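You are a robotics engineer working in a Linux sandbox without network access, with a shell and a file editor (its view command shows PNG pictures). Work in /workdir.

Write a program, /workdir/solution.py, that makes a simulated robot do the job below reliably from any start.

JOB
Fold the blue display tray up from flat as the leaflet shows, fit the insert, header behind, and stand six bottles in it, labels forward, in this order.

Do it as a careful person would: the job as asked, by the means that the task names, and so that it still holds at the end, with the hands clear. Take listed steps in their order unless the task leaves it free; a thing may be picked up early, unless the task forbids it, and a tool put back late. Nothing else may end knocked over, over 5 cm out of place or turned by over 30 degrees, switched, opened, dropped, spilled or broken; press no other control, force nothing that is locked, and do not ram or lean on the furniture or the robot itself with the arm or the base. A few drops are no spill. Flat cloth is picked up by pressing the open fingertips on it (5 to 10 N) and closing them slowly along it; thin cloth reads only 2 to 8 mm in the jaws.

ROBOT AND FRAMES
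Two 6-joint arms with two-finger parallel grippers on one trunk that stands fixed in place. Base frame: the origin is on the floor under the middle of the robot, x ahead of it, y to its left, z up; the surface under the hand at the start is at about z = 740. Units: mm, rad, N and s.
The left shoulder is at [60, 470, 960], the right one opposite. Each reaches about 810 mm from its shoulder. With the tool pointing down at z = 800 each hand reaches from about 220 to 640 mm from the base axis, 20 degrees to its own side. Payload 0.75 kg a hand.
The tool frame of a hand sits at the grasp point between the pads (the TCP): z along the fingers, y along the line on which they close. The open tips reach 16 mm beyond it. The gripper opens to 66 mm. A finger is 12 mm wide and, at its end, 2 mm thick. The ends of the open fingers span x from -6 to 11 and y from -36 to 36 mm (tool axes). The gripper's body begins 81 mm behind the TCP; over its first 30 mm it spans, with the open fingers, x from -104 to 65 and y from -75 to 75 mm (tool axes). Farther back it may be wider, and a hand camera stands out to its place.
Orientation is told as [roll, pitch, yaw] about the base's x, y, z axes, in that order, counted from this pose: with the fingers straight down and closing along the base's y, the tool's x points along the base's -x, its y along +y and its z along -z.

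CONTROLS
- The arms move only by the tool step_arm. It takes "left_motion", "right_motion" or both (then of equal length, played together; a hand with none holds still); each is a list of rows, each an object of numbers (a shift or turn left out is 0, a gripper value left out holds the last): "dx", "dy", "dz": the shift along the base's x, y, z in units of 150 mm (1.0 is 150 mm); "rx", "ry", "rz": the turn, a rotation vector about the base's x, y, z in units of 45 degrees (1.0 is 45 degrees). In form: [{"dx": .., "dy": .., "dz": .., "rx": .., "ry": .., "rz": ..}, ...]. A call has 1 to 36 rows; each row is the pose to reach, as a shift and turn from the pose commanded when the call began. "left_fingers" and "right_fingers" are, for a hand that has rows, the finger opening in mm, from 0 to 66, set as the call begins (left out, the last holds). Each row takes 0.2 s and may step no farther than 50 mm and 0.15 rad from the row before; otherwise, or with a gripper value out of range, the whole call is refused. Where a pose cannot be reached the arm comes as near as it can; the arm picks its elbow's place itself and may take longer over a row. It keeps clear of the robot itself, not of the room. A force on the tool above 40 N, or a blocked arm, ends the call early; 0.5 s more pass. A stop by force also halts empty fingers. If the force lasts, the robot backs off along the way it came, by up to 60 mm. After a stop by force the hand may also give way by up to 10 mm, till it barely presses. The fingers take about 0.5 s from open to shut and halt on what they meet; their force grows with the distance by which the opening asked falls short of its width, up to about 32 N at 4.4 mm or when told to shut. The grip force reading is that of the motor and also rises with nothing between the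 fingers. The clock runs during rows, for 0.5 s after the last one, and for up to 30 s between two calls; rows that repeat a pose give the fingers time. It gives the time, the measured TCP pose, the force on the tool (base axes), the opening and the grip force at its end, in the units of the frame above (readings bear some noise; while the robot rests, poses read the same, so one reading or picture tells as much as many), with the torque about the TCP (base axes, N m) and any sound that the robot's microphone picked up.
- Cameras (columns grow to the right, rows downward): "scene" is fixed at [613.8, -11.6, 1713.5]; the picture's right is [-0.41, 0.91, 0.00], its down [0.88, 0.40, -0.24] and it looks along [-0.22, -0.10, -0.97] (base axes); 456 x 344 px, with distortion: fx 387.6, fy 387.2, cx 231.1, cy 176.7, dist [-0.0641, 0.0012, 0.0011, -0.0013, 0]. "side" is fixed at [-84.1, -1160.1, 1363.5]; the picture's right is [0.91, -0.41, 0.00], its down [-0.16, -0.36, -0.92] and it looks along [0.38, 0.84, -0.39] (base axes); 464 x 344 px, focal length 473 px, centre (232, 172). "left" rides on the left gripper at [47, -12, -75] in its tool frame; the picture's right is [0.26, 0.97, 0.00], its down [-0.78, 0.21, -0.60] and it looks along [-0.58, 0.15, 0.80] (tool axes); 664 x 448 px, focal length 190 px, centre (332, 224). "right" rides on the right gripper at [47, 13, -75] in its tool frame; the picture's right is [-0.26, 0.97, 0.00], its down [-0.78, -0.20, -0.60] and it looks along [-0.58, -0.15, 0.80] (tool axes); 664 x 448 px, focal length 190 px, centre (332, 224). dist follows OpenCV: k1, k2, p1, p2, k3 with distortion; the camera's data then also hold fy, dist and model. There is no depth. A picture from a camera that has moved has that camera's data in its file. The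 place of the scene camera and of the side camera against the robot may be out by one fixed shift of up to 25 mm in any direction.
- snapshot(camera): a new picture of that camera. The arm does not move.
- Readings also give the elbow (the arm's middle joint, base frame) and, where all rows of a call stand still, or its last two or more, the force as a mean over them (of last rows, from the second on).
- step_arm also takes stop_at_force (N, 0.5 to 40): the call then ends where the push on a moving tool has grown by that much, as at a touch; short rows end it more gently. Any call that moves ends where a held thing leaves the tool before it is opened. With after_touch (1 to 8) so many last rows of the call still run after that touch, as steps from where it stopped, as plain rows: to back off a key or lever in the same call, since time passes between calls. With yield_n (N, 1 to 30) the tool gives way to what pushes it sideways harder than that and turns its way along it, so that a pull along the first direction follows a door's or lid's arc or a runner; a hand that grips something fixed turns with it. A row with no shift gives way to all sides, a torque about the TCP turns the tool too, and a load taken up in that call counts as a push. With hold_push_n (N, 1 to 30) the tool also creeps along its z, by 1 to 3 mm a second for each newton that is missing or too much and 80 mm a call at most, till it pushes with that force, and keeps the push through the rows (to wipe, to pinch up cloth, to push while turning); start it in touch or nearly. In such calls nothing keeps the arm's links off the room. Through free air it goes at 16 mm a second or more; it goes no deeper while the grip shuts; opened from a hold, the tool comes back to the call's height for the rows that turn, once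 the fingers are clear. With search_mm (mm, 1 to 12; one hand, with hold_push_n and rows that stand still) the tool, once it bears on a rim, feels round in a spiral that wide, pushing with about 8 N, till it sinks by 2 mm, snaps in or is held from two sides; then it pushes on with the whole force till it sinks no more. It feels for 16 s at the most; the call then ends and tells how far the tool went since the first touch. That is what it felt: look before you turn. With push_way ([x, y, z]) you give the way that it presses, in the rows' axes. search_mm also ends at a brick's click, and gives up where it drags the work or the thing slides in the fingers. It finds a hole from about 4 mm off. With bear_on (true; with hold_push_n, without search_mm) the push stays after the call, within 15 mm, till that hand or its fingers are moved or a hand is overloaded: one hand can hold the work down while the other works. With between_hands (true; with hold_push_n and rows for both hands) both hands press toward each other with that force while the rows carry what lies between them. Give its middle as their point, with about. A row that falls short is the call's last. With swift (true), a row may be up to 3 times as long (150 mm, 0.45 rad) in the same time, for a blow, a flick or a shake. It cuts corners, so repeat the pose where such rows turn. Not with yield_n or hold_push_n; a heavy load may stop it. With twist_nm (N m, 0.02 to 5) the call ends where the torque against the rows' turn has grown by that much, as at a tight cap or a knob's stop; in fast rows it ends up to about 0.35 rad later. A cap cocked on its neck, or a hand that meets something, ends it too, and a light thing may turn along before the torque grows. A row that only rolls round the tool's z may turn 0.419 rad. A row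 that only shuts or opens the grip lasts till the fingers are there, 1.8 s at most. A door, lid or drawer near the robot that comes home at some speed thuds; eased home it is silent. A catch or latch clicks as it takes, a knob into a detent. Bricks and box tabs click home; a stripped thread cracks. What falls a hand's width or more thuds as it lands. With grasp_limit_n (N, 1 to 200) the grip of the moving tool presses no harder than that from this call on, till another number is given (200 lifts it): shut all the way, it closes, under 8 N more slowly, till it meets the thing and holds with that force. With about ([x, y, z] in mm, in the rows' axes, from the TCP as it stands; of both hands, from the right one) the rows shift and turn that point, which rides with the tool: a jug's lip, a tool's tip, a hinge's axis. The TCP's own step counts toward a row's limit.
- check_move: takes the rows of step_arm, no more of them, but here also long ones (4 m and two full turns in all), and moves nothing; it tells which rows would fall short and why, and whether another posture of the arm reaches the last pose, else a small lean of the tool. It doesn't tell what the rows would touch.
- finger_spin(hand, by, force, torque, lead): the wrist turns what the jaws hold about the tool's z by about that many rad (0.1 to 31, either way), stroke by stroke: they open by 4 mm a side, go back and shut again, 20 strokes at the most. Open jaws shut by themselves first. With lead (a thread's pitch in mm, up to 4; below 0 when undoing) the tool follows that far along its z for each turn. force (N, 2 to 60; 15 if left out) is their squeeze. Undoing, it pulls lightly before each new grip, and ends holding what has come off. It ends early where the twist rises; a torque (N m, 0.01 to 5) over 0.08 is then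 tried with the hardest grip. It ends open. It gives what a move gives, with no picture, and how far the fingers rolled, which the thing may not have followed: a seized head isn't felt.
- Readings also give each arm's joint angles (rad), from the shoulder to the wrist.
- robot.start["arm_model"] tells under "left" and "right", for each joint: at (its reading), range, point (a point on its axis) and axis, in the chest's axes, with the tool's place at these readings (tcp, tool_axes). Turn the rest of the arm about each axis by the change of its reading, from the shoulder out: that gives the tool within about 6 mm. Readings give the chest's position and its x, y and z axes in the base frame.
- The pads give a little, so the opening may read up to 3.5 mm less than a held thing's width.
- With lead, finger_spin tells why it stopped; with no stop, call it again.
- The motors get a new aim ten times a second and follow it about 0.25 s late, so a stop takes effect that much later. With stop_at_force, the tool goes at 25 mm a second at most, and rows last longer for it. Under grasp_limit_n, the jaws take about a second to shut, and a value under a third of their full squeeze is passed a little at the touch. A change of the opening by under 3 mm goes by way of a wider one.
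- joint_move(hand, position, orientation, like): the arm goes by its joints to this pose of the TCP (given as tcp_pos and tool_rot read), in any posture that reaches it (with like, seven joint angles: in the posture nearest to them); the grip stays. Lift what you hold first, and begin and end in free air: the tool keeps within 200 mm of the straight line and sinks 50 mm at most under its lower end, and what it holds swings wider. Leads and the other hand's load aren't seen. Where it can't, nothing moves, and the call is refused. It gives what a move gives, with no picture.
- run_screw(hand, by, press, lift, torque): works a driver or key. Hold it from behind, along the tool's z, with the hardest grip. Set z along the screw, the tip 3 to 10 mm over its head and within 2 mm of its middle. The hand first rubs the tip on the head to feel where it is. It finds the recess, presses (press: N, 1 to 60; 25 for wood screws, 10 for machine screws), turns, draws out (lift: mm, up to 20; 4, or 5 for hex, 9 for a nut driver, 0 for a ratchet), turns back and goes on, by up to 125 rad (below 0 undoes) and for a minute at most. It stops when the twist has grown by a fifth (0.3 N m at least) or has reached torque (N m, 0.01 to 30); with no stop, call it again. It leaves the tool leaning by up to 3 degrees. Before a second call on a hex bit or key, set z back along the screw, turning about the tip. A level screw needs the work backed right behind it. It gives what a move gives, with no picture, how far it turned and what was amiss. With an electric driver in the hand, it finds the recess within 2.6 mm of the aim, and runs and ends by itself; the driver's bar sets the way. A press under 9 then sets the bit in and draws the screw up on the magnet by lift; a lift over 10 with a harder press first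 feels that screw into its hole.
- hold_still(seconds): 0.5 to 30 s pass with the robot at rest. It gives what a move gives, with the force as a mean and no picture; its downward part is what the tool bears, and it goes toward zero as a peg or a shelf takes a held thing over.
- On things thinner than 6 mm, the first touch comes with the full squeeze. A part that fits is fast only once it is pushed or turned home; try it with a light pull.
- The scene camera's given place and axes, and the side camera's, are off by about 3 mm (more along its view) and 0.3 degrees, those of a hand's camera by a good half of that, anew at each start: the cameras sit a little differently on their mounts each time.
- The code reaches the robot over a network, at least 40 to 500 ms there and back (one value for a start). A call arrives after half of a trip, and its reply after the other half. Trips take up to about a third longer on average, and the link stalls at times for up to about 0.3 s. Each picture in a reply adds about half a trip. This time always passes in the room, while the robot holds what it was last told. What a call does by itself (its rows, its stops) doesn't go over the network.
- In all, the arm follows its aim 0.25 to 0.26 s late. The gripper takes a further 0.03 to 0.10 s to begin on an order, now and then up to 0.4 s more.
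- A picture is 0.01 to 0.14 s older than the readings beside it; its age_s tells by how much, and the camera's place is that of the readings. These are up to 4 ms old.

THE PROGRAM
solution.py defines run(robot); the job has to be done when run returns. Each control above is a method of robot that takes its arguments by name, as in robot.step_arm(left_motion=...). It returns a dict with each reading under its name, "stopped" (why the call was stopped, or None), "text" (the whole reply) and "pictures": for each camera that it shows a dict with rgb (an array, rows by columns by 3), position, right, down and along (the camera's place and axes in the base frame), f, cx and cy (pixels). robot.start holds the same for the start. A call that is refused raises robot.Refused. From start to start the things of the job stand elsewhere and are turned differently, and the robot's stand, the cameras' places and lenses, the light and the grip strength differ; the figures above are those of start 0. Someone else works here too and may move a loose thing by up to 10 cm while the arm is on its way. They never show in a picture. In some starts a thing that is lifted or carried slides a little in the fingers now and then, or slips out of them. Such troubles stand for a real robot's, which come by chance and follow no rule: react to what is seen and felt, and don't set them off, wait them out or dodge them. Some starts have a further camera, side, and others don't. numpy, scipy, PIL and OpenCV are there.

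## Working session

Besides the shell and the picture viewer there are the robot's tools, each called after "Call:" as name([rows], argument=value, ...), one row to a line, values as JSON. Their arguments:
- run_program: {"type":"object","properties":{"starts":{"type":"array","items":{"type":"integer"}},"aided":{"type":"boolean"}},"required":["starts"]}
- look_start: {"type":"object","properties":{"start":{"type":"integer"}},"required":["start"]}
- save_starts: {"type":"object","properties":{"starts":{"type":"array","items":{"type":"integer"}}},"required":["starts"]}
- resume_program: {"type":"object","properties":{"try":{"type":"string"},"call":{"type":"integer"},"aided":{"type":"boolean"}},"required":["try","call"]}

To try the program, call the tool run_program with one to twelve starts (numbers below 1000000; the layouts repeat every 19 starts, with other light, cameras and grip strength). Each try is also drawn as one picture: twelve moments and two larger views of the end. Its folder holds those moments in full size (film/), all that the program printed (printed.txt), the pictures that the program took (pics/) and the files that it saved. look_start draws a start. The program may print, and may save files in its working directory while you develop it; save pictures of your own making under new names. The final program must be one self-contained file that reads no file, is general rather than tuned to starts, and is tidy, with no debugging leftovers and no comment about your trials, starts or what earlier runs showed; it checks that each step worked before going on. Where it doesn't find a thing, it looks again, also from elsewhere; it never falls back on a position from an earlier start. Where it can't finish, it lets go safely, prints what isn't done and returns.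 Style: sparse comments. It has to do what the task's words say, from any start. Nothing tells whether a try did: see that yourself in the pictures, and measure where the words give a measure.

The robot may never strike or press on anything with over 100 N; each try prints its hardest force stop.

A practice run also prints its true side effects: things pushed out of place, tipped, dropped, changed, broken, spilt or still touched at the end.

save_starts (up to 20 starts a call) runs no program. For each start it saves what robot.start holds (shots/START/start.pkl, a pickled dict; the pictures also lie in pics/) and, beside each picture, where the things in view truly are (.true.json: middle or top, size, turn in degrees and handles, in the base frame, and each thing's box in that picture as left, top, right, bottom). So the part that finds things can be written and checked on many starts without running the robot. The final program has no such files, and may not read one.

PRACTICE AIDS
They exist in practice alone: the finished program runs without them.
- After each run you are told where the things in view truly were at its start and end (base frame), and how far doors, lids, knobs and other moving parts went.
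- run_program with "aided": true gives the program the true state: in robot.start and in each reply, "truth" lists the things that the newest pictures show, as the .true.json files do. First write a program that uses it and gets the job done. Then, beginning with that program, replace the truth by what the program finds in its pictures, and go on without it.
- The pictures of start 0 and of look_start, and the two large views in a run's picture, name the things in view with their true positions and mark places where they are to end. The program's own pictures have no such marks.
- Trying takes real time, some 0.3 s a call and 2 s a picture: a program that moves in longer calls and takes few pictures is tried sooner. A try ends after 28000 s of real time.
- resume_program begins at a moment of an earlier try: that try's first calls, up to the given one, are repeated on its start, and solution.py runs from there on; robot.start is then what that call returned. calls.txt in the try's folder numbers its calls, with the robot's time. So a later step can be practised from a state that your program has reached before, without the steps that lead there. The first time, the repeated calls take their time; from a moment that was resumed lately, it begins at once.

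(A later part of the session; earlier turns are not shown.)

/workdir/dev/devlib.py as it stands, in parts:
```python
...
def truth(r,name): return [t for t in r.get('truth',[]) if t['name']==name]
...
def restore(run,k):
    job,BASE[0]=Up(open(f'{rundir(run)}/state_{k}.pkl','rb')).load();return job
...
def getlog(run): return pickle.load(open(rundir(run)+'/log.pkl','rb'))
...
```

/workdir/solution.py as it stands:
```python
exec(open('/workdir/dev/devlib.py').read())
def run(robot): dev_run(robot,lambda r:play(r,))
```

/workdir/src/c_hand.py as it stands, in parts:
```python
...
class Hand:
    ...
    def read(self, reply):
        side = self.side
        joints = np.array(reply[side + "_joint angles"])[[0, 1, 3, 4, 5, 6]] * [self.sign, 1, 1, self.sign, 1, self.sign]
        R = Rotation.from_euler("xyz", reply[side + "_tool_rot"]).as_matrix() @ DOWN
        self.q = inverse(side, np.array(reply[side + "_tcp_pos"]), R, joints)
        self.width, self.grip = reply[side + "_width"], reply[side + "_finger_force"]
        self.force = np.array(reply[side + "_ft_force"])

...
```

Call:
run_program(starts=[112,113,114,115,116,117,118,120,122,123,124,126], aided=true)

```text
start 112: the program ran to its end; ended at 1250 s after 723 calls; force stops 0; side effects: none; picture: runs/055_start112/film.png
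truly, at the start (base frame, mm): blue display tray middle [403.0, -126.0, 741.0], turned 127.0 degrees; white display insert middle [406.0, -449.0, 802.0], turned 14.0 degrees; syrup bottle middle [503.0, 106.0, 788.0], turned -24.0 degrees; syrup bottle middle [302.0, 221.0, 788.0], turned 63.0 degrees; syrup bottle middle [396.0, 151.0, 788.0], turned -152.0 degrees; syrup bottle middle [373.0, 231.0, 788.0], turned -30.0 degrees; syrup bottle middle [591.0, 171.0, 788.0], turned -86.0 degrees; syrup bottle middle [514.0, 171.0, 788.0], turned -166.0 degrees; blue display tray back wall middle [337.0, -175.0, 741.0], turned to -0.0 degrees (shut 90.0, open 0.0); blue display tray front wall middle [469.0, -76.0, 741.0], turned to -0.0 degrees (shut 90.0, open 0.0); blue display tray right outer wall middle [334.0, -34.0, 741.0], turned to 0.0 degrees (shut 90.0, open 0.0); blue display tray left outer wall middle [472.0, -217.0, 741.0], turned to 0.0 degrees (shut 90.0, open 0.0); blue display tray right back ear middle [270.0, -83.0, 741.0], turned to -0.0 degrees (shut 90.0, open 0.0); blue display tray right wall top middle [319.0, -13.0, 741.0], turned to -0.0 degrees (shut 90.0, open 0.0); blue display tray right front ear middle [399.0, 14.0, 741.0], turned to -0.0 degrees (shut 90.0, open 0.0); blue display tray left back ear middle [407.0, -265.0, 741.0], turned to 0.0 degrees (shut 90.0, open 0.0)
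truly, at the end (base frame, mm): blue display tray middle [362.0, 46.0, 741.0], turned 86.0 degrees; white display insert middle [364.0, 48.0, 804.0], turned -94.0 degrees; syrup bottle middle [388.0, 100.0, 790.0], turned -92.0 degrees; syrup bottle middle [332.0, -4.0, 790.0], turned -96.0 degrees; syrup bottle middle [383.0, 46.0, 790.0], turned -95.0 degrees; syrup bottle middle [379.0, -7.0, 790.0], turned -92.0 degrees; syrup bottle middle [339.0, 104.0, 790.0], turned -92.0 degrees; syrup bottle middle [336.0, 50.0, 790.0], turned -97.0 degrees
truly, parts that move: blue display tray back wall turns from 90 (shut) to 0 (open) degrees: -0 at the start, -0 to 144 on the way, 88.9 at the end; blue display tray front wall turns from 90 (shut) to 0 (open) degrees: -0 at the start, -0 to 145.6 on the way, 86 at the end; blue display tray right outer wall turns from 90 (shut) to 0 (open) degrees: 0 at the start, 0 to 90.6 on the way, 89.4 at the end; blue display tray left outer wall turns from 90 (shut) to 0 (open) degrees: 0 at the start, 0 to 90.6 on the way, 89.4 at the end; blue display tray right back ear turns from 90 (shut) to 0 (open) degrees: -0 at the start, -6.5 to 145.2 on the way, 89.5 at the end; blue display tray right wall top turns from 90 (shut) to 0 (open) degrees: -0 at the start, -0.1 to 103.9 on the way, 88.1 at the end; blue display tray right front ear turns from 90 (shut) to 0 (open) degrees: -0 at the start, -9.4 to 146.5 on the way, 89.5 at the end; blue display tray left back ear turns from 90 (shut) to 0 (open) degrees: 0 at the start, -6.5 to 145.5 on the way, 89.5 at the end

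start 113: the program ran to its end; ended at 1272 s after 554 calls; force stops 0; side effects: none; picture: runs/055_start113/film.png
truly, at the start (base frame, mm): blue display tray middle [463.0, -83.0, 741.0], turned -119.0 degrees; white display insert middle [674.0, -340.0, 802.0], turned 25.0 degrees; syrup bottle middle [390.0, 133.0, 788.0], turned -84.0 degrees; syrup bottle middle [336.0, 218.0, 788.0], turned 42.0 degrees; syrup bottle middle [464.0, 224.0, 788.0], turned -104.0 degrees; syrup bottle middle [467.0, 339.0, 788.0], turned -17.0 degrees; syrup bottle middle [569.0, 216.0, 788.0], turned -150.0 degrees; syrup bottle middle [593.0, 327.0, 788.0], turned 50.0 degrees; blue display tray right front ear middle [337.0, -143.0, 741.0], turned to -0.0 degrees (shut 90.0, open 0.0); blue display tray front wall middle [391.0, -43.0, 741.0], turned to -0.0 degrees (shut 90.0, open 0.0); blue display tray right outer wall middle [407.0, -183.0, 741.0], turned to 0.0 degrees (shut 90.0, open 0.0); blue display tray right wall top middle [395.0, -206.0, 741.0], turned to -0.0 degrees (shut 90.0, open 0.0); blue display tray right inner wall middle [382.0, -228.0, 741.0], turned to -0.0 degrees (shut 90.0, open 0.0); blue display tray right back ear middle [478.0, -222.0, 741.0], turned to -0.0 degrees (shut 90.0, open 0.0); blue display tray back wall middle [535.0, -123.0, 741.0], turned to -0.0 degrees (shut 90.0, open 0.0); blue display tray left front ear middle [448.0, 55.0, 741.0], turned to -0.0 degrees (shut 90.0, open 0.0)
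truly, at the end (base frame, mm): blue display tray middle [357.0, 42.0, 741.0], turned -90.0 degrees; white display insert middle [358.0, 42.0, 804.0], turned -90.0 degrees; syrup bottle middle [330.0, 41.0, 790.0], turned -89.0 degrees; syrup bottle middle [330.0, -13.0, 790.0], turned -89.0 degrees; syrup bottle middle [378.0, -11.0, 790.0], turned -88.0 degrees; syrup bottle middle [377.0, 42.0, 790.0], turned -88.0 degrees; syrup bottle middle [329.0, 95.0, 790.0], turned -88.0 degrees; syrup bottle middle [377.0, 96.0, 790.0], turned -89.0 degrees
truly, parts that move: blue display tray right front ear turns from 90 (shut) to 0 (open) degrees: -0 at the start, -7.1 to 145 on the way, 89.5 at the end; blue display tray front wall turns from 90 (shut) to 0 (open) degrees: -0 at the start, -0 to 144.4 on the way, 88.1 at the end; blue display tray right outer wall turns from 90 (shut) to 0 (open) degrees: 0 at the start, 0 to 90.6 on the way, 89.4 at the end; blue display tray right wall top turns from 90 (shut) to 0 (open) degrees: -0 at the start, -0 to 104.5 on the way, 89.3 at the end; blue display tray right inner wall turns from 90 (shut) to 0 (open) degrees: -0 at the start, -0 to 107.6 on the way, 91.1 at the end; blue display tray right back ear turns from 90 (shut) to 0 (open) degrees: -0 at the start, -10.5 to 146.1 on the way, 89.5 at the end; blue display tray back wall turns from 90 (shut) to 0 (open) degrees: -0 at the start, -0 to 146.2 on the way, 86.2 at the end; blue display tray left front ear turns from 90 (shut) to 0 (open) degrees: -0 at the start, -7.1 to 143.9 on the way, 89.5 at the end

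start 114: the program ran to its end; ended at 1020 s after 540 calls; force stops 0; side effects: none; picture: runs/055_start114/film.png
truly, at the start (base frame, mm): blue display tray middle [449.0, -164.0, 741.0], turned -97.0 degrees; white display insert middle [513.0, -486.0, 802.0], turned -10.0 degrees; syrup bottle middle [333.0, 90.0, 788.0], turned -47.0 degrees; syrup bottle middle [307.0, 179.0, 788.0], turned -117.0 degrees; syrup bottle middle [365.0, 22.0, 788.0], turned -98.0 degrees; syrup bottle middle [389.0, 241.0, 788.0], turned -47.0 degrees; syrup bottle middle [461.0, 117.0, 788.0], turned -118.0 degrees; syrup bottle middle [585.0, 130.0, 788.0], turned -80.0 degrees; blue display tray front wall middle [367.0, -154.0, 741.0], turned to -0.0 degrees (shut 90.0, open 0.0); blue display tray left front ear middle [383.0, -41.0, 741.0], turned to -0.0 degrees (shut 90.0, open 0.0); blue display tray right front ear middle [355.0, -267.0, 741.0], turned to -0.0 degrees (shut 90.0, open 0.0); blue display tray left outer wall middle [463.0, -51.0, 741.0], turned to 0.0 degrees (shut 90.0, open 0.0); blue display tray right outer wall middle [435.0, -278.0, 741.0], turned to 0.0 degrees (shut 90.0, open 0.0); blue display tray left wall top middle [466.0, -25.0, 741.0], turned to -0.0 degrees (shut 90.0, open 0.0); blue display tray left inner wall middle [469.0, 0.0, 741.0], turned to -0.0 degrees (shut 90.0, open 0.0); blue display tray right wall top middle [431.0, -303.0, 741.0], turned to -0.0 degrees (shut 90.0, open 0.0)
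truly, at the end (base frame, mm): blue display tray middle [452.0, 115.0, 741.0], turned -75.0 degrees; white display insert middle [453.0, 117.0, 804.0], turned -75.0 degrees; syrup bottle middle [426.0, 110.0, 790.0], turned -72.0 degrees; syrup bottle middle [440.0, 58.0, 790.0], turned -75.0 degrees; syrup bottle middle [410.0, 162.0, 790.0], turned -70.0 degrees; syrup bottle middle [486.0, 70.0, 790.0], turned -74.0 degrees; syrup bottle middle [472.0, 122.0, 790.0], turned -75.0 degrees; syrup bottle middle [458.0, 175.0, 790.0], turned -74.0 degrees; blue display tray left wall top middle [429.0, 201.0, 788.0], turned to 88.7 degrees (shut 90.0, open 0.0); blue display tray left front ear middle [396.0, 192.0, 764.0], turned to 89.5 degrees (shut 90.0, open 0.0); blue display tray left outer wall middle [428.0, 203.0, 765.0], turned to 89.4 degrees (shut 90.0, open 0.0); blue display tray left inner wall middle [429.0, 198.0, 765.0], turned to 91.7 degrees (shut 90.0, open 0.0)
truly, parts that move: blue display tray front wall turns from 90 (shut) to 0 (open) degrees: -0 at the start, -0 to 144.2 on the way, 88.3 at the end; blue display tray left front ear turns from 90 (shut) to 0 (open) degrees: -0 at the start, -6.7 to 144.1 on the way, 89.5 at the end; blue display tray right front ear turns from 90 (shut) to 0 (open) degrees: -0 at the start, -6.8 to 145.2 on the way, 89.5 at the end; blue display tray left outer wall turns from 90 (shut) to 0 (open) degrees: 0 at the start, -0.5 to 90.6 on the way, 89.4 at the end; blue display tray right outer wall turns from 90 (shut) to 0 (open) degrees: 0 at the start, 0 to 90.6 on the way, 89.4 at the end; blue display tray left wall top turns from 90 (shut) to 0 (open) degrees: -0 at the start, -0.1 to 103.5 on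 the way, 88.7 at the end; blue display tray left inner wall turns from 90 (shut) to 0 (open) degrees: -0 at the start, -0 to 105.4 on the way, 91.7 at the end; blue display tray right wall top turns from 90 (shut) to 0 (open) degrees: -0 at the start, -0 to 103.8 on the way, 89.3 at the end

start 115: the program ran to its end; ended at 1277 s after 668 calls; force stops 0; side effects: dp bottle2 broken; picture: runs/055_start115/film.png
truly, at the start (base frame, mm): blue display tray middle [447.0, -121.0, 741.0], turned -140.0 degrees; white display insert middle [419.0, -531.0, 802.0], turned -169.0 degrees; syrup bottle middle [362.0, 156.0, 788.0], turned -33.0 degrees; syrup bottle middle [283.0, 243.0, 788.0], turned 30.0 degrees; syrup bottle middle [585.0, 173.0, 788.0], turned -69.0 degrees; syrup bottle middle [390.0, 253.0, 788.0], turned -1.0 degrees; syrup bottle middle [575.0, 79.0, 788.0], turned -123.0 degrees; syrup bottle middle [553.0, 294.0, 788.0], turned -173.0 degrees; blue display tray right front ear middle [308.0, -134.0, 741.0], turned to -0.0 degrees (shut 90.0, open 0.0); blue display tray front wall middle [394.0, -59.0, 741.0], turned to -0.0 degrees (shut 90.0, open 0.0); blue display tray right outer wall middle [359.0, -196.0, 741.0], turned to 0.0 degrees (shut 90.0, open 0.0); blue display tray right wall top middle [340.0, -212.0, 741.0], turned to -0.0 degrees (shut 90.0, open 0.0); blue display tray right inner wall middle [320.0, -229.0, 741.0], turned to -0.0 degrees (shut 90.0, open 0.0); blue display tray left front ear middle [481.0, 14.0, 741.0], turned to -0.0 degrees (shut 90.0, open 0.0); blue display tray right back ear middle [412.0, -257.0, 741.0], turned to -0.0 degrees (shut 90.0, open 0.0); blue display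 tray back wall middle [500.0, -184.0, 741.0], turned to -0.0 degrees (shut 90.0, open 0.0)
truly, at the end (base frame, mm): blue display tray middle [517.0, 218.0, 741.0], turned -111.0 degrees; white display insert middle [519.0, 218.0, 804.0], turned -111.0 degrees; syrup bottle middle [538.0, 211.0, 790.0], turned -108.0 degrees; syrup bottle middle [474.0, 178.0, 790.0], turned -110.0 degrees; syrup bottle middle [-4905.0, -3265.0, -59992.0], turned 73.0 degrees; syrup bottle middle [519.0, 161.0, 790.0], turned -104.0 degrees; syrup bottle middle [493.0, 229.0, 790.0], turned -111.0 degrees; syrup bottle middle [557.0, 262.0, 790.0], turned -105.0 degrees; blue display tray left front ear middle [517.0, 312.0, 763.0], turned to 89.5 degrees (shut 90.0, open 0.0); blue display tray front wall middle [462.0, 238.0, 764.0], turned to 88.7 degrees (shut 90.0, open 0.0); blue display tray left wall top middle [548.0, 301.0, 788.0], turned to 88.5 degrees (shut 90.0, open 0.0); blue display tray left outer wall middle [549.0, 303.0, 765.0], turned to 89.4 degrees (shut 90.0, open 0.0); blue display tray left inner wall middle [547.0, 298.0, 765.0], turned to 91.7 degrees (shut 90.0, open 0.0)
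truly, parts that move: blue display tray right front ear turns from 90 (shut) to 0 (open) degrees: -0 at the start, -7.1 to 145.6 on the way, 89.5 at the end; blue display tray front wall turns from 90 (shut) to 0 (open) degrees: -0 at the start, -0 to 144.4 on the way, 88.7 at the end; blue display tray right outer wall turns from 90 (shut) to 0 (open) degrees: 0 at the start, 0 to 90.6 on the way, 89.4 at the end; blue display tray right wall top turns from 90 (shut) to 0 (open) degrees: -0 at the start, -0 to 104.1 on the way, 90.2 at the end; blue display tray right inner wall turns from 90 (shut) to 0 (open) degrees: -0 at the start, -0 to 106 on the way, 90.1 at the end; blue display tray left front ear turns from 90 (shut) to 0 (open) degrees: -0 at the start, -7 to 144.6 on the way, 89.5 at the end; blue display tray right back ear turns from 90 (shut) to 0 (open) degrees: -0 at the start, -9.3 to 146.4 on the way, 89.5 at the end; blue display tray back wall turns from 90 (shut) to 0 (open) degrees: -0 at the start, -0 to 145.5 on the way, 86.2 at the end

start 116: the program ran to its end; ended at 545 s after 245 calls; force stops 0; side effects: none; picture: runs/055_start116/film.png
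truly, at the start (base frame, mm): blue display tray middle [374.0, -244.0, 741.0], turned -88.0 degrees; white display insert middle [387.0, -652.0, 802.0], turned 35.0 degrees; syrup bottle middle [293.0, -35.0, 788.0], turned -30.0 degrees; syrup bottle middle [276.0, 55.0, 788.0], turned -134.0 degrees; syrup bottle middle [383.0, 18.0, 788.0], turned -87.0 degrees; syrup bottle middle [382.0, 131.0, 788.0], turned -2.0 degrees; syrup bottle middle [479.0, 1.0, 788.0], turned -113.0 degrees; syrup bottle middle [587.0, 28.0, 788.0], turned -153.0 degrees; blue display tray right back ear middle [459.0, -355.0, 741.0], turned to 0.0 degrees (shut 90.0, open 0.0); blue display tray right outer wall middle [378.0, -359.0, 741.0], turned to 0.0 degrees (shut 90.0, open 0.0); blue display tray right wall top middle [379.0, -385.0, 741.0], turned to -0.0 degrees (shut 90.0, open 0.0); blue display tray right inner wall middle [380.0, -410.0, 741.0], turned to -0.0 degrees (shut 90.0, open 0.0); blue display tray back wall middle [456.0, -241.0, 741.0], turned to -0.0 degrees (shut 90.0, open 0.0); blue display tray right front ear middle [298.0, -361.0, 741.0], turned to 0.0 degrees (shut 90.0, open 0.0); leaflet middle [693.0, -289.0, 873.0], turned -89.0 degrees; blue display tray front wall middle [292.0, -247.0, 741.0], turned to -0.0 degrees (shut 90.0, open 0.0)
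truly, at the end (base frame, mm): blue display tray middle [374.0, -244.0, 741.0], turned -88.0 degrees; white display insert middle [387.0, -652.0, 802.0], turned 35.0 degrees; syrup bottle middle [617.0, 325.0, 788.0], turned 1.0 degrees; syrup bottle middle [318.0, 325.0, 788.0], turned -134.0 degrees; syrup bottle middle [438.0, 325.0, 788.0], turned -87.0 degrees; syrup bottle middle [378.0, 325.0, 788.0], turned -3.0 degrees; syrup bottle middle [499.0, 324.0, 788.0], turned -113.0 degrees; syrup bottle middle [558.0, 324.0, 788.0], turned -152.0 degrees; blue display tray right inner wall middle [380.0, -410.0, 741.0], turned to -0.0 degrees (shut 90.0, open 0.0); blue display tray right front ear middle [298.0, -361.0, 741.0], turned to 0.0 degrees (shut 90.0, open 0.0); blue display tray right wall top middle [379.0, -385.0, 741.0], turned to -0.0 degrees (shut 90.0, open 0.0); blue display tray right outer wall middle [378.0, -359.0, 741.0], turned to 0.0 degrees (shut 90.0, open 0.0); blue display tray right back ear middle [459.0, -355.0, 741.0], turned to 0.0 degrees (shut 90.0, open 0.0); blue display tray front wall middle [292.0, -247.0, 741.0], turned to -0.0 degrees (shut 90.0, open 0.0); blue display tray back wall middle [456.0, -241.0, 741.0], turned to -0.0 degrees (shut 90.0, open 0.0)
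truly, parts that move: blue display tray right back ear turns from 90 (shut) to 0 (open) degrees: 0 at the start, 0 to 0 on the way, 0 at the end; blue display tray right outer wall turns from 90 (shut) to 0 (open) degrees: 0 at the start, 0 to 0 on the way, 0 at the end; blue display tray right wall top turns from 90 (shut) to 0 (open) degrees: -0 at the start, -0 to -0 on the way, -0 at the end; blue display tray right inner wall turns from 90 (shut) to 0 (open) degrees: -0 at the start, -0 to -0 on the way, -0 at the end; blue display tray back wall turns from 90 (shut) to 0 (open) degrees: -0 at the start, -0 to -0 on the way, -0 at the end; blue display tray right front ear turns from 90 (shut) to 0 (open) degrees: 0 at the start, 0 to 0 on the way, 0 at the end; blue display tray front wall turns from 90 (shut) to 0 (open) degrees: -0 at the start, -0 to -0 on the way, -0 at the end; blue display tray left outer wall turns from 90 (shut) to 0 (open) degrees: 0 at the start, 0 to 0 on the way, 0 at the end

start 117: the program ran to its end; ended at 1146 s after 620 calls; force stops 1, the hardest at 40 N; side effects: none; picture: runs/055_start117/film.png
truly, at the start (base frame, mm): blue display tray middle [487.0, -71.0, 741.0], turned -87.0 degrees; white display insert middle [516.0, -433.0, 802.0], turned 2.0 degrees; syrup bottle middle [324.0, 217.0, 788.0], turned -32.0 degrees; syrup bottle middle [388.0, 225.0, 788.0], turned -173.0 degrees; syrup bottle middle [580.0, 168.0, 788.0], turned -96.0 degrees; syrup bottle middle [357.0, 319.0, 788.0], turned 163.0 degrees; syrup bottle middle [515.0, 201.0, 788.0], turned -149.0 degrees; syrup bottle middle [532.0, 288.0, 788.0], turned 38.0 degrees; blue display tray front wall middle [404.0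, -74.0, 741.0], turned to -0.0 degrees (shut 90.0, open 0.0); blue display tray left front ear middle [401.0, 39.0, 741.0], turned to -0.0 degrees (shut 90.0, open 0.0); blue display tray left inner wall middle [479.0, 95.0, 741.0], turned to -0.0 degrees (shut 90.0, open 0.0); blue display tray right front ear middle [411.0, -188.0, 741.0], turned to 0.0 degrees (shut 90.0, open 0.0); blue display tray left wall top middle [480.0, 70.0, 741.0], turned to -0.0 degrees (shut 90.0, open 0.0); blue display tray left outer wall middle [481.0, 44.0, 741.0], turned to 0.0 degrees (shut 90.0, open 0.0); blue display tray right outer wall middle [492.0, -185.0, 741.0], turned to 0.0 degrees (shut 90.0, open 0.0); blue display tray right wall top middle [493.0, -211.0, 741.0], turned to -0.0 degrees (shut 90.0, open 0.0)
truly, at the end (base frame, mm): blue display tray middle [361.0, 39.0, 741.0], turned -95.0 degrees; white display insert middle [363.0, 41.0, 804.0], turned -95.0 degrees; syrup bottle middle [382.0, 40.0, 790.0], turned -96.0 degrees; syrup bottle middle [330.0, -10.0, 790.0], turned -94.0 degrees; syrup bottle middle [338.0, 97.0, 790.0], turned -94.0 degrees; syrup bottle middle [377.0, -14.0, 790.0], turned -93.0 degrees; syrup bottle middle [386.0, 94.0, 790.0], turned -94.0 degrees; syrup bottle middle [334.0, 45.0, 790.0], turned -94.0 degrees
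truly, parts that move: blue display tray front wall turns from 90 (shut) to 0 (open) degrees: -0 at the start, -0 to 144.1 on the way, 88.9 at the end; blue display tray left front ear turns from 90 (shut) to 0 (open) degrees: -0 at the start, -6.6 to 144 on the way, 89.5 at the end; blue display tray left inner wall turns from 90 (shut) to 0 (open) degrees: -0 at the start, -0.1 to 106.7 on the way, 92.2 at the end; blue display tray right front ear turns from 90 (shut) to 0 (open) degrees: 0 at the start, -6.6 to 144.4 on the way, 89.5 at the end; blue display tray left wall top turns from 90 (shut) to 0 (open) degrees: -0 at the start, -0.1 to 104.6 on the way, 88.3 at the end; blue display tray left outer wall turns from 90 (shut) to 0 (open) degrees: 0 at the start, -0.1 to 90.6 on the way, 89.4 at the end; blue display tray right outer wall turns from 90 (shut) to 0 (open) degrees: 0 at the start, 0 to 90.5 on the way, 89.4 at the end; blue display tray right wall top turns from 90 (shut) to 0 (open) degrees: -0 at the start, -0.1 to 104 on the way, 89.1 at the end

start 118: the program ran to its end; ended at 1083 s after 558 calls; force stops 1, the hardest at 40 N; side effects: none; picture: runs/055_start118/film.png
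truly, at the start (base frame, mm): blue display tray middle [424.0, -107.0, 741.0], turned -84.0 degrees; white display insert middle [396.0, -412.0, 802.0], turned 28.0 degrees; syrup bottle middle [298.0, 174.0, 788.0], turned -61.0 degrees; syrup bottle middle [319.0, 246.0, 788.0], turned -152.0 degrees; syrup bottle middle [439.0, 161.0, 788.0], turned -57.0 degrees; syrup bottle middle [381.0, 287.0, 788.0], turned 0.0 degrees; syrup bottle middle [623.0, 112.0, 788.0], turned -94.0 degrees; syrup bottle middle [612.0, 194.0, 788.0], turned -169.0 degrees; blue display tray front wall middle [342.0, -116.0, 741.0], turned to -0.0 degrees (shut 90.0, open 0.0); blue display tray left front ear middle [332.0, -2.0, 741.0], turned to -0.0 degrees (shut 90.0, open 0.0); blue display tray left outer wall middle [412.0, 7.0, 741.0], turned to 0.0 degrees (shut 90.0, open 0.0); blue display tray left wall top middle [409.0, 33.0, 741.0], turned to -0.0 degrees (shut 90.0, open 0.0); blue display tray left inner wall middle [406.0, 58.0, 741.0], turned to -0.0 degrees (shut 90.0, open 0.0); blue display tray right front ear middle [357.0, -229.0, 741.0], turned to 0.0 degrees (shut 90.0, open 0.0); blue display tray back wall middle [506.0, -98.0, 741.0], turned to -0.0 degrees (shut 90.0, open 0.0); blue display tray left back ear middle [492.0, 15.0, 741.0], turned to 0.0 degrees (shut 90.0, open 0.0)
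truly, at the end (base frame, mm): blue display tray middle [351.0, 47.0, 741.0], turned -88.0 degrees; white display insert middle [353.0, 45.0, 804.0], turned -88.0 degrees; syrup bottle middle [433.0, 329.0, 788.0], turned -61.0 degrees; syrup bottle middle [313.0, 328.0, 788.0], turned -151.0 degrees; syrup bottle middle [494.0, 325.0, 788.0], turned -52.0 degrees; syrup bottle middle [374.0, 329.0, 788.0], turned 0.0 degrees; syrup bottle middle [553.0, 330.0, 788.0], turned -94.0 degrees; syrup bottle middle [611.0, 329.0, 788.0], turned -170.0 degrees
truly, parts that move: blue display tray front wall turns from 90 (shut) to 0 (open) degrees: -0 at the start, -0 to 144.3 on the way, 88.3 at the end; blue display tray left front ear turns from 90 (shut) to 0 (open) degrees: -0 at the start, -6.9 to 143.8 on the way, 89.5 at the end; blue display tray left outer wall turns from 90 (shut) to 0 (open) degrees: 0 at the start, -0.2 to 90.6 on the way, 89.4 at the end; blue display tray left wall top turns from 90 (shut) to 0 (open) degrees: -0 at the start, -0 to 104.1 on the way, 90.6 at the end; blue display tray left inner wall turns from 90 (shut) to 0 (open) degrees: -0 at the start, -0 to 105.2 on the way, 89.3 at the end; blue display tray right front ear turns from 90 (shut) to 0 (open) degrees: 0 at the start, -6.9 to 144.4 on the way, 89.5 at the end; blue display tray back wall turns from 90 (shut) to 0 (open) degrees: -0 at the start, -0 to 145.9 on the way, 86.1 at the end; blue display tray left back ear turns from 90 (shut) to 0 (open) degrees: 0 at the start, -10.1 to 146.5 on the way, 89.5 at the end

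start 120: the program ran to its end; ended at 1329 s after 639 calls; force stops 0; side effects: none; picture: runs/055_start120/film.png
truly, at the start (base frame, mm): blue display tray middle [395.0, -131.0, 741.0], turned -122.0 degrees; white display insert middle [357.0, -467.0, 802.0], turned 94.0 degrees; syrup bottle middle [311.0, 117.0, 788.0], turned -64.0 degrees; syrup bottle middle [231.0, 97.0, 788.0], turned -177.0 degrees; syrup bottle middle [372.0, 114.0, 788.0], turned -106.0 degrees; syrup bottle middle [349.0, 200.0, 788.0], turned 14.0 degrees; syrup bottle middle [485.0, 79.0, 788.0], turned -55.0 degrees; syrup bottle middle [476.0, 243.0, 788.0], turned 151.0 degrees; blue display tray front wall middle [325.0, -88.0, 741.0], turned to -0.0 degrees (shut 90.0, open 0.0); blue display tray right front ear middle [266.0, -185.0, 741.0], turned to 0.0 degrees (shut 90.0, open 0.0); blue display tray right outer wall middle [334.0, -228.0, 741.0], turned to 0.0 degrees (shut 90.0, open 0.0); blue display tray right wall top middle [320.0, -250.0, 741.0], turned to -0.0 degrees (shut 90.0, open 0.0); blue display tray right inner wall middle [307.0, -272.0, 741.0], turned to -0.0 degrees (shut 90.0, open 0.0); blue display tray back wall middle [464.0, -174.0, 741.0], turned to -0.0 degrees (shut 90.0, open 0.0); blue display tray left front ear middle [386.0, 8.0, 741.0], turned to -0.0 degrees (shut 90.0, open 0.0); blue display tray right back ear middle [403.0, -270.0, 741.0], turned to 0.0 degrees (shut 90.0, open 0.0)
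truly, at the end (base frame, mm): blue display tray middle [360.0, 39.0, 741.0], turned -94.0 degrees; white display insert middle [361.0, 40.0, 804.0], turned -95.0 degrees; syrup bottle middle [328.0, -12.0, 790.0], turned -94.0 degrees; syrup bottle middle [384.0, 92.0, 790.0], turned -91.0 degrees; syrup bottle middle [380.0, 39.0, 790.0], turned -99.0 degrees; syrup bottle middle [376.0, -16.0, 790.0], turned -93.0 degrees; syrup bottle middle [336.0, 97.0, 790.0], turned -91.0 degrees; syrup bottle middle [333.0, 42.0, 790.0], turned -93.0 degrees
truly, parts that move: blue display tray front wall turns from 90 (shut) to 0 (open) degrees: -0 at the start, -0 to 144.3 on the way, 87.5 at the end; blue display tray right front ear turns from 90 (shut) to 0 (open) degrees: 0 at the start, -7 to 146.4 on the way, 89.5 at the end; blue display tray right outer wall turns from 90 (shut) to 0 (open) degrees: 0 at the start, 0 to 90.6 on the way, 89.4 at the end; blue display tray right wall top turns from 90 (shut) to 0 (open) degrees: -0 at the start, -0 to 104.1 on the way, 88.5 at the end; blue display tray right inner wall turns from 90 (shut) to 0 (open) degrees: -0 at the start, -0 to 108.7 on the way, 91.9 at the end; blue display tray back wall turns from 90 (shut) to 0 (open) degrees: -0 at the start, -0 to 145.9 on the way, 86.4 at the end; blue display tray left front ear turns from 90 (shut) to 0 (open) degrees: -0 at the start, -6.9 to 143.7 on the way, 89.5 at the end; blue display tray right back ear turns from 90 (shut) to 0 (open) degrees: 0 at the start, -10 to 145.6 on the way, 89.5 at the end

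start 122: the program ran to its end; ended at 1149 s after 612 calls; force stops 0; side effects: none; picture: runs/055_start122/film.png
truly, at the start (base frame, mm): blue display tray middle [431.0, -119.0, 741.0], turned -96.0 degrees; white display insert middle [450.0, -433.0, 802.0], turned -112.0 degrees; syrup bottle middle [298.0, 90.0, 788.0], turned -77.0 degrees; syrup bottle middle [361.0, 284.0, 788.0], turned -139.0 degrees; syrup bottle middle [366.0, 184.0, 788.0], turned -61.0 degrees; syrup bottle middle [434.0, 257.0, 788.0], turned -177.0 degrees; syrup bottle middle [602.0, 107.0, 788.0], turned -98.0 degrees; syrup bottle middle [527.0, 156.0, 788.0], turned -150.0 degrees; blue display tray front wall middle [349.0, -111.0, 741.0], turned to -0.0 degrees (shut 90.0, open 0.0); blue display tray right front ear middle [339.0, -224.0, 741.0], turned to 0.0 degrees (shut 90.0, open 0.0); blue display tray right outer wall middle [419.0, -233.0, 741.0], turned to 0.0 degrees (shut 90.0, open 0.0); blue display tray right wall top middle [417.0, -259.0, 741.0], turned to -0.0 degrees (shut 90.0, open 0.0); blue display tray left front ear middle [362.0, 2.0, 741.0], turned to -0.0 degrees (shut 90.0, open 0.0); blue display tray right inner wall middle [414.0, -284.0, 741.0], turned to -0.0 degrees (shut 90.0, open 0.0); blue display tray left outer wall middle [442.0, -5.0, 741.0], turned to 0.0 degrees (shut 90.0, open 0.0); blue display tray back wall middle [512.0, -128.0, 741.0], turned to -0.0 degrees (shut 90.0, open 0.0)
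truly, at the end (base frame, mm): blue display tray middle [454.0, 127.0, 741.0], turned -73.0 degrees; white display insert middle [455.0, 129.0, 804.0], turned -73.0 degrees; syrup bottle middle [428.0, 121.0, 790.0], turned -71.0 degrees; syrup bottle middle [490.0, 83.0, 790.0], turned -72.0 degrees; syrup bottle middle [444.0, 69.0, 790.0], turned -72.0 degrees; syrup bottle middle [474.0, 135.0, 790.0], turned -70.0 degrees; syrup bottle middle [412.0, 171.0, 790.0], turned -71.0 degrees; syrup bottle middle [458.0, 186.0, 790.0], turned -73.0 degrees; blue display tray left wall top middle [428.0, 212.0, 788.0], turned to 88.8 degrees (shut 90.0, open 0.0); blue display tray left front ear middle [396.0, 202.0, 763.0], turned to 89.5 degrees (shut 90.0, open 0.0); blue display tray left outer wall middle [427.0, 214.0, 765.0], turned to 89.4 degrees (shut 90.0, open 0.0); blue display tray left inner wall middle [428.0, 209.0, 765.0], turned to 91.2 degrees (shut 90.0, open 0.0)
truly, parts that move: blue display tray front wall turns from 90 (shut) to 0 (open) degrees: -0 at the start, -0 to 144.1 on the way, 88.7 at the end; blue display tray right front ear turns from 90 (shut) to 0 (open) degrees: 0 at the start, -6.8 to 146.1 on the way, 89.5 at the end; blue display tray right outer wall turns from 90 (shut) to 0 (open) degrees: 0 at the start, 0 to 90.6 on the way, 89.4 at the end; blue display tray right wall top turns from 90 (shut) to 0 (open) degrees: -0 at the start, -0 to 104.1 on the way, 88 at the end; blue display tray left front ear turns from 90 (shut) to 0 (open) degrees: -0 at the start, -6.6 to 145.4 on the way, 89.5 at the end; blue display tray right inner wall turns from 90 (shut) to 0 (open) degrees: -0 at the start, -0 to 106.5 on the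 way, 92.3 at the end; blue display tray left outer wall turns from 90 (shut) to 0 (open) degrees: 0 at the start, -0.3 to 90.6 on the way, 89.4 at the end; blue display tray back wall turns from 90 (shut) to 0 (open) degrees: -0 at the start, -0 to 145.3 on the way, 86.1 at the end

start 123: the program ran to its end; ended at 1150 s after 546 calls; force stops 0; side effects: none; picture: runs/055_start123/film.png
truly, at the start (base frame, mm): blue display tray middle [464.0, -137.0, 741.0], turned 100.0 degrees; white display insert middle [409.0, -452.0, 802.0], turned 21.0 degrees; syrup bottle middle [289.0, 52.0, 788.0], turned -54.0 degrees; syrup bottle middle [310.0, 120.0, 788.0], turned -128.0 degrees; syrup bottle middle [554.0, 95.0, 788.0], turned -118.0 degrees; syrup bottle middle [444.0, 248.0, 788.0], turned -160.0 degrees; syrup bottle middle [423.0, 120.0, 788.0], turned -135.0 degrees; syrup bottle middle [509.0, 225.0, 788.0], turned -147.0 degrees; blue display tray right inner wall middle [435.0, 26.0, 741.0], turned to -0.0 degrees (shut 90.0, open 0.0); blue display tray right back ear middle [365.0, -39.0, 741.0], turned to -0.0 degrees (shut 90.0, open 0.0); blue display tray right wall top middle [440.0, 1.0, 741.0], turned to -0.0 degrees (shut 90.0, open 0.0); blue display tray right outer wall middle [444.0, -24.0, 741.0], turned to 0.0 degrees (shut 90.0, open 0.0); blue display tray back wall middle [383.0, -151.0, 741.0], turned to -0.0 degrees (shut 90.0, open 0.0); blue display tray right front ear middle [524.0, -11.0, 741.0], turned to -0.0 degrees (shut 90.0, open 0.0); blue display tray left back ear middle [404.0, -263.0, 741.0], turned to 0.0 degrees (shut 90.0, open 0.0); blue display tray left outer wall middle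 [484.0, -250.0, 741.0], turned to 0.0 degrees (shut 90.0, open 0.0)
truly, at the end (base frame, mm): blue display tray middle [346.0, 35.0, 741.0], turned 90.0 degrees; white display insert middle [345.0, 36.0, 804.0], turned -89.0 degrees; syrup bottle middle [315.0, 89.0, 790.0], turned -88.0 degrees; syrup bottle middle [318.0, -18.0, 790.0], turned -92.0 degrees; syrup bottle middle [363.0, 90.0, 790.0], turned -88.0 degrees; syrup bottle middle [365.0, 36.0, 790.0], turned -88.0 degrees; syrup bottle middle [365.0, -18.0, 790.0], turned -89.0 degrees; syrup bottle middle [315.0, 35.0, 790.0], turned -90.0 degrees
truly, parts that move: blue display tray right inner wall turns from 90 (shut) to 0 (open) degrees: -0 at the start, -0 to 106.5 on the way, 90.8 at the end; blue display tray right back ear turns from 90 (shut) to 0 (open) degrees: -0 at the start, -6.9 to 144.2 on the way, 89.5 at the end; blue display tray right wall top turns from 90 (shut) to 0 (open) degrees: -0 at the start, -0.1 to 101.8 on the way, 88.8 at the end; blue display tray right outer wall turns from 90 (shut) to 0 (open) degrees: 0 at the start, 0 to 89.7 on the way, 89.4 at the end; blue display tray back wall turns from 90 (shut) to 0 (open) degrees: -0 at the start, -0 to 144.3 on the way, 88.8 at the end; blue display tray right front ear turns from 90 (shut) to 0 (open) degrees: -0 at the start, -10.5 to 145.8 on the way, 89.5 at the end; blue display tray left back ear turns from 90 (shut) to 0 (open) degrees: 0 at the start, -6.9 to 146.5 on the way, 89.5 at the end; blue display tray left outer wall turns from 90 (shut) to 0 (open) degrees: 0 at the start, 0 to 90.6 on the way, 89.4 at the end

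start 124: the program ran to its end; ended at 1010 s after 566 calls; force stops 0; side effects: none; picture: runs/055_start124/film.png
truly, at the start (base frame, mm): blue display tray middle [438.0, -109.0, 741.0], turned -111.0 degrees; white display insert middle [441.0, -447.0, 802.0], turned -150.0 degrees; syrup bottle middle [292.0, 138.0, 788.0], turned -22.0 degrees; syrup bottle middle [350.0, 244.0, 788.0], turned -131.0 degrees; syrup bottle middle [388.0, 167.0, 788.0], turned -113.0 degrees; syrup bottle middle [418.0, 264.0, 788.0], turned 3.0 degrees; syrup bottle middle [565.0, 117.0, 788.0], turned -139.0 degrees; syrup bottle middle [521.0, 235.0, 788.0], turned -43.0 degrees; blue display tray right front ear middle [322.0, -187.0, 741.0], turned to 0.0 degrees (shut 90.0, open 0.0); blue display tray front wall middle [361.0, -80.0, 741.0], turned to -0.0 degrees (shut 90.0, open 0.0); blue display tray right outer wall middle [397.0, -216.0, 741.0], turned to 0.0 degrees (shut 90.0, open 0.0); blue display tray right wall top middle [388.0, -240.0, 741.0], turned to -0.0 degrees (shut 90.0, open 0.0); blue display tray right inner wall middle [379.0, -264.0, 741.0], turned to -0.0 degrees (shut 90.0, open 0.0); blue display tray left front ear middle [402.0, 26.0, 741.0], turned to -0.0 degrees (shut 90.0, open 0.0); blue display tray right back ear middle [473.0, -244.0, 741.0], turned to 0.0 degrees (shut 90.0, open 0.0); blue display tray back wall middle [515.0, -138.0, 741.0], turned to -0.0 degrees (shut 90.0, open 0.0)
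truly, at the end (base frame, mm): blue display tray middle [385.0, 68.0, 741.0], turned -94.0 degrees; white display insert middle [387.0, 70.0, 804.0], turned -94.0 degrees; syrup bottle middle [410.0, 123.0, 790.0], turned -91.0 degrees; syrup bottle middle [356.0, 18.0, 790.0], turned -93.0 degrees; syrup bottle middle [404.0, 15.0, 790.0], turned -94.0 degrees; syrup bottle middle [407.0, 69.0, 790.0], turned -92.0 degrees; syrup bottle middle [362.0, 127.0, 790.0], turned -90.0 degrees; syrup bottle middle [359.0, 72.0, 790.0], turned -91.0 degrees
truly, parts that move: blue display tray right front ear turns from 90 (shut) to 0 (open) degrees: 0 at the start, -6.4 to 146 on the way, 89.5 at the end; blue display tray front wall turns from 90 (shut) to 0 (open) degrees: -0 at the start, -0 to 143.8 on the way, 88.2 at the end; blue display tray right outer wall turns from 90 (shut) to 0 (open) degrees: 0 at the start, 0 to 90.6 on the way, 89.4 at the end; blue display tray right wall top turns from 90 (shut) to 0 (open) degrees: -0 at the start, -0 to 104.3 on the way, 88.3 at the end; blue display tray right inner wall turns from 90 (shut) to 0 (open) degrees: -0 at the start, -0 to 108.2 on the way, 92.1 at the end; blue display tray left front ear turns from 90 (shut) to 0 (open) degrees: -0 at the start, -6.4 to 145.4 on the way, 89.5 at the end; blue display tray right back ear turns from 90 (shut) to 0 (open) degrees: 0 at the start, -10.2 to 145 on the way, 89.5 at the end; blue display tray back wall turns from 90 (shut) to 0 (open) degrees: -0 at the start, -0 to 146 on the way, 86.2 at the end

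start 126: the program ran to its end; ended at 1146 s after 625 calls; force stops 0; side effects: none; picture: runs/055_start126/film.png
truly, at the start (base frame, mm): blue display tray middle [460.0, -162.0, 741.0], turned -126.0 degrees; white display insert middle [427.0, -621.0, 802.0], turned 96.0 degrees; syrup bottle middle [319.0, -29.0, 788.0], turned -25.0 degrees; syrup bottle middle [340.0, 86.0, 788.0], turned -7.0 degrees; syrup bottle middle [452.0, 78.0, 788.0], turned -89.0 degrees; syrup bottle middle [485.0, 181.0, 788.0], turned 11.0 degrees; syrup bottle middle [535.0, 68.0, 788.0], turned -117.0 degrees; syrup bottle middle [409.0, 151.0, 788.0], turned 80.0 degrees; blue display tray right front ear middle [328.0, -207.0, 741.0], turned to 0.0 degrees (shut 90.0, open 0.0); blue display tray right outer wall middle [392.0, -255.0, 741.0], turned to 0.0 degrees (shut 90.0, open 0.0); blue display tray right wall top middle [377.0, -276.0, 741.0], turned to -0.0 degrees (shut 90.0, open 0.0); blue display tray front wall middle [394.0, -114.0, 741.0], turned to -0.0 degrees (shut 90.0, open 0.0); blue display tray right inner wall middle [362.0, -296.0, 741.0], turned to -0.0 degrees (shut 90.0, open 0.0); blue display tray right back ear middle [458.0, -302.0, 741.0], turned to 0.0 degrees (shut 90.0, open 0.0); blue display tray left front ear middle [463.0, -23.0, 741.0], turned to -0.0 degrees (shut 90.0, open 0.0); blue display tray back wall middle [526.0, -211.0, 741.0], turned to -0.0 degrees (shut 90.0, open 0.0)
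truly, at the end (base frame, mm): blue display tray middle [373.0, 64.0, 741.0], turned -96.0 degrees; white display insert middle [376.0, 66.0, 804.0], turned -96.0 degrees; syrup bottle middle [353.0, 123.0, 790.0], turned -96.0 degrees; syrup bottle middle [342.0, 15.0, 790.0], turned -95.0 degrees; syrup bottle middle [390.0, 10.0, 790.0], turned -95.0 degrees; syrup bottle middle [348.0, 69.0, 790.0], turned -95.0 degrees; syrup bottle middle [401.0, 118.0, 790.0], turned -96.0 degrees; syrup bottle middle [395.0, 64.0, 790.0], turned -94.0 degrees; grey closure tray middle [455.0, 890.0, 746.0], turned -90.0 degrees
truly, parts that move: blue display tray right front ear turns from 90 (shut) to 0 (open) degrees: 0 at the start, -7.5 to 146 on the way, 89.5 at the end; blue display tray right outer wall turns from 90 (shut) to 0 (open) degrees: 0 at the start, 0 to 90.6 on the way, 89.4 at the end; blue display tray right wall top turns from 90 (shut) to 0 (open) degrees: -0 at the start, -0 to 104.1 on the way, 88.8 at the end; blue display tray front wall turns from 90 (shut) to 0 (open) degrees: -0 at the start, -0 to 144.6 on the way, 89 at the end; blue display tray right inner wall turns from 90 (shut) to 0 (open) degrees: -0 at the start, -0 to 104.8 on the way, 91.6 at the end; blue display tray right back ear turns from 90 (shut) to 0 (open) degrees: 0 at the start, -10.5 to 145.5 on the way, 89.5 at the end; blue display tray left front ear turns from 90 (shut) to 0 (open) degrees: -0 at the start, -7.5 to 145.3 on the way, 89.5 at the end; blue display tray back wall turns from 90 (shut) to 0 (open) degrees: -0 at the start, -0 to 146.2 on the way, 86.1 at the end
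```

```bash
cd /workdir; N=9 W=210 ./brief; ./build; cp solution.py dev/solution_055.py
```

```text
== runs/055_start112 ## step 11 call 723 cpu 37
the bottles: the insert is not where it was
   FAIL at 685 [('fill', 2010), ('stand_in', 1740)]
== runs/055_start113 ## step 11 call 554 cpu 36
   !! 72 stopped in row 8 (left hand): the held thing left the tool; the commanded pose i []
moving the bottles aside: stopped in row 8 (left hand): the held thing left the tool; the commanded pose is now the measured one
   FAIL at 72 [('clear_bottles', 1946), ('clear_away', 1660), ('park', 1654), ('set_down', 1630), ('bring', 1607), ('carry', 1599), ('move', 923)]
== runs/055_start114 ## step 11 call 540 cpu 37
   !! 312 stopped in row 2 (left hand): the held thing left the tool; the commanded pose i []
   !! 352 stopped in row 2 (right hand): the held thing left the tool; the commanded pose  []
the bottles: the insert is not where it was
   FAIL at 494 [('fill', 2010), ('stand_in', 1740)]
== runs/055_start115 ## step 10 call 442 cpu 34
   !! 258 stopped in row 11 (right hand): the held thing left the tool; the commanded pose []
the front wall: stopped in row 11 (right hand): the held thing left the tool; the commanded pose is now the measured one
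   FAIL at 258 [('<lambda>', 2050), ('raise_wall', 1260), ('pinch_up', 1188), ('move', 923)]
   !! 365 stopped in row 2 (left hand): the held thing left the tool; the commanded pose i []
   !! 566 stopped in row 10 (left hand): the held thing left the tool; the commanded pose  []
the bottles: stopped in row 10 (left hand): the held thing left the tool; the commanded pose is now the measured one
   FAIL at 566 [('fill', 2010), ('stand_in', 1732), ('bring', 1607), ('carry', 1599), ('move', 923)]
   !! 567  ['heard: crash']
the bottles: the insert was not found
== runs/055_start116 ## step 2 call 117 cpu 24
moving the insert aside: the insert was not found
   FAIL at 131 [('clear_insert', 1955), ('find_insert', 1952), ('find', 1799)]
moving the insert aside: the insert was not found
   FAIL at 147 [('clear_insert', 1955), ('find_insert', 1952), ('find', 1799)]
moving the insert aside: the insert was not found
   FAIL at 163 [('clear_insert', 1955), ('find_insert', 1952), ('find', 1799)]
moving the insert aside: the insert was not found
   FAIL at 179 [('clear_insert', 1955), ('find_insert', 1952), ('find', 1799)]
moving the insert aside: the insert was not found
== runs/055_start117 ## step 11 call 620 cpu 41
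   !! 174 stopped in row 1 (left hand): the force on the tool passed its limit at 40 N (th []
the back wall: stopped in row 1 (left hand): the force on the tool passed its limit at 40 N (the readings are from after the stop); the commanded pose is now the measured one
   FAIL at 174 [('<lambda>', 2049), ('raise_wall', 1260), ('pinch_up', 1178), ('move', 923)]
the bottles: the insert is not where it was
   FAIL at 544 [('fill', 2010), ('stand_in', 1740)]
== runs/055_start118 ## step 9 call 414 cpu 31
   !! 235 stopped in row 2 (left hand): the force on the tool passed its limit at 40 N (th []
the front wall: stopped in row 2 (left hand): the force on the tool passed its limit at 40 N (the readings are from after the stop); the commanded pose is now the measured one
   FAIL at 235 [('<lambda>', 2050), ('raise_wall', 1260), ('pinch_up', 1177), ('catch', 1168), ('move', 923)]
the insert: the insert is not in the hand
   FAIL at 430 [('fit_insert', 2002), ('fit', 1878), ('check_grip', 1843)]
the insert: the insert is not in the hand
   FAIL at 453 [('fit_insert', 2002), ('fit', 1878), ('check_grip', 1843)]
the insert: the insert was not found
   FAIL at 471 [('fit_insert', 2000), ('find_insert', 1952), ('find', 1799)]
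== runs/055_start120 ## step 11 call 639 cpu 46
the bottles: the insert is not where it was
   FAIL at 601 [('fill', 2010), ('stand_in', 1740)]
== runs/055_start122 ## step 11 call 612 cpu 38
the insert: the insert is not where it was
   FAIL at 423 [('fit_insert', 2002), ('fit', 1875), ('pick', 1824)]
the bottles: the insert is not where it was
   FAIL at 572 [('fill', 2010), ('stand_in', 1740)]
== runs/055_start123 ## step 11 call 546 cpu 34
== runs/055_start124 ## step 11 call 566 cpu 37
the bottles: the insert is not where it was
   FAIL at 528 [('fill', 2010), ('stand_in', 1740)]
== runs/055_start126 ## step 11 call 625 cpu 39
the bottles: a bottle does not go into its hole
   FAIL at 535 [('fill', 2010), ('stand_in', 1758)]
the bottles: the insert is not where it was
   FAIL at 587 [('fill', 2010), ('stand_in', 1740)]
2030 lines
```

```bash
cd /workdir && cat > /tmp/a.py <<'E'
exec(open('/workdir/dev/devlib.py').read())
for d in sorted(glob.glob('runs/055_*')):
  L=getlog(d[5:]);last=None;out=[]
  try: k0=restore(d[5:],9) and BASE[0]
  except: continue
  for i in range(k0,len(L)):
    t=truth(L[i][2],'blue display tray')
    if t:
        c=np.r_[t[0]['centre'][:2],t[0]['yaw']]
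        if last is not None and np.linalg.norm(c-last)>4: out.append((i,L[i][0][:4],*map(int,c-last)))
        last=c
  print(d[-3:],k0,out)
E
python3 /tmp/a.py; sed -n '/## step 10/,$p' runs/055_start114/out.txt | cut -c1-150 | head -60
```

```text
112 540 [(675, 'step', 11, 10, -4)]
113 377 []
114 366 [(482, 'step', 154, 174, -14), (492, 'step', -59, -95, 28)]
115 417 [(558, 'step', 160, 176, -15), (560, 'step', 10, -1, -6)]
117 427 [(528, 'step', 10, 5, -5)]
118 414 []
120 456 [(591, 'step', 6, 2, -4)]
122 414 [(562, 'step', 157, 182, -14), (564, 'step', 6, 3, 0), (570, 'step', -64, -102, 30)]
123 393 [(511, 'step', 0, -5, -1)]
124 396 [(518, 'step', 27, 26, -4)]
126 401 [(575, 'step', 24, 25, -6)]
## step 10 call 389 cpu 31
391 insert 8.0 5.5 -89.6 [353.9  38.  741.6]
393 hover [-0.3  1.3  0. ]
395 hover [ 0.2 -0.5  0. ]
399 picked 27.4 32.9
402 tilt 0.033 0.031 0.012
402 grip 0.033 0.000 [-1.3  0.1  4.7] [-1.3  0.1  4.7]
402 hole 0 [0. 0. 0.] 5.0 0
405 entered 0.1 [1.1 1.1]
406 seated -0.3
409 stands [ 0.6  1.5 -0. ] 0.04
411 hover [-0.4  0.9  0. ]
413 hover [0.1 0.3 0. ]
417 picked 27.4 33.1
420 tilt 0.027 0.030 -0.013
420 grip 0.027 0.000 [0.6 0.3 7.8] [0.6 0.3 7.8]
420 hole 3 [0.2 0.6 0. ] 3.5 -2
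423 entered 0.0 [-0.1 -0.1]
424 seated 0.3
427 stands [-2.  -0.7 -0. ] 0.05
429 hover [0.4 1.2 0. ]
431 hover [-0.3 -0.   0. ]
435 picked 26.9 32.5
438 tilt 0.033 0.031 0.007
438 grip 0.033 0.000 [-1.9  0.1  6.7] [-1.9  0.1  6.7]
438 hole 1 [-1.1 -0.3 -0. ] 3.2 -1
441 entered -0.1 [0.  1.2]
442 seated -0.7
445 stands [-1.1  0.7  0. ] 0.06
447 hover [0.1 0.9 0. ]
449 hover [-0.1 -0.8  0. ]
453 picked 27.0 32.4
456 tilt 0.043 0.043 0.016
456 grip 0.043 0.000 [-2.7  0.3  3.6] [-2.7  0.3  3.6]
456 hole 4 [ 0.4 -0.2 -0. ] 1.8 -1
459 entered -0.3 [-0.4 -0.9]
460 seated 0.6
463 stands [-1.4 -0.4  0. ] 0.04
465 hover [-0.   1.3  0. ]
467 hover [ 0.2 -0.5  0. ]
471 picked 27.1 32.9
474 tilt 0.039 0.038 -0.002
474 grip 0.039 0.000 [-1.5  0.2  5.6] [-1.5  0.2  5.6]
474 hole 2 [-0.4  0.1 -0. ] 1.6 -3
477 entered -0.9 [ 0.7 -0.1]
478 seated -0.9
481 stands [-1.   0.4  0. ] 0.03
483 hover [-0.   1.4  0. ]
485 hover [ 0.1 -0.5  0. ]
491 picked 27.2 32.2
494 tilt 0.057 0.057 0.031
494 grip 0.057 0.000 [-3.9  0.2  4. ] [-3.9  0.2  4. ]
494 hole 5 [0. 0. 0.] 0.0 2
the bottles: the insert is not where it was
   FAIL at 494 [('fill', 2010), ('stand_in', 1740)]
497 tilt 0.061 0.062 -0.004
497 grip 0.061 0.000 [-0.   0.4  0.2] [-0.   0.4  0.2]
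499 down -1.1430552783258534
503 hover [-0.7 -3.6  0. ]
509 insert 5.7 0.0 104.0 [441.9 117.  741.6]
```

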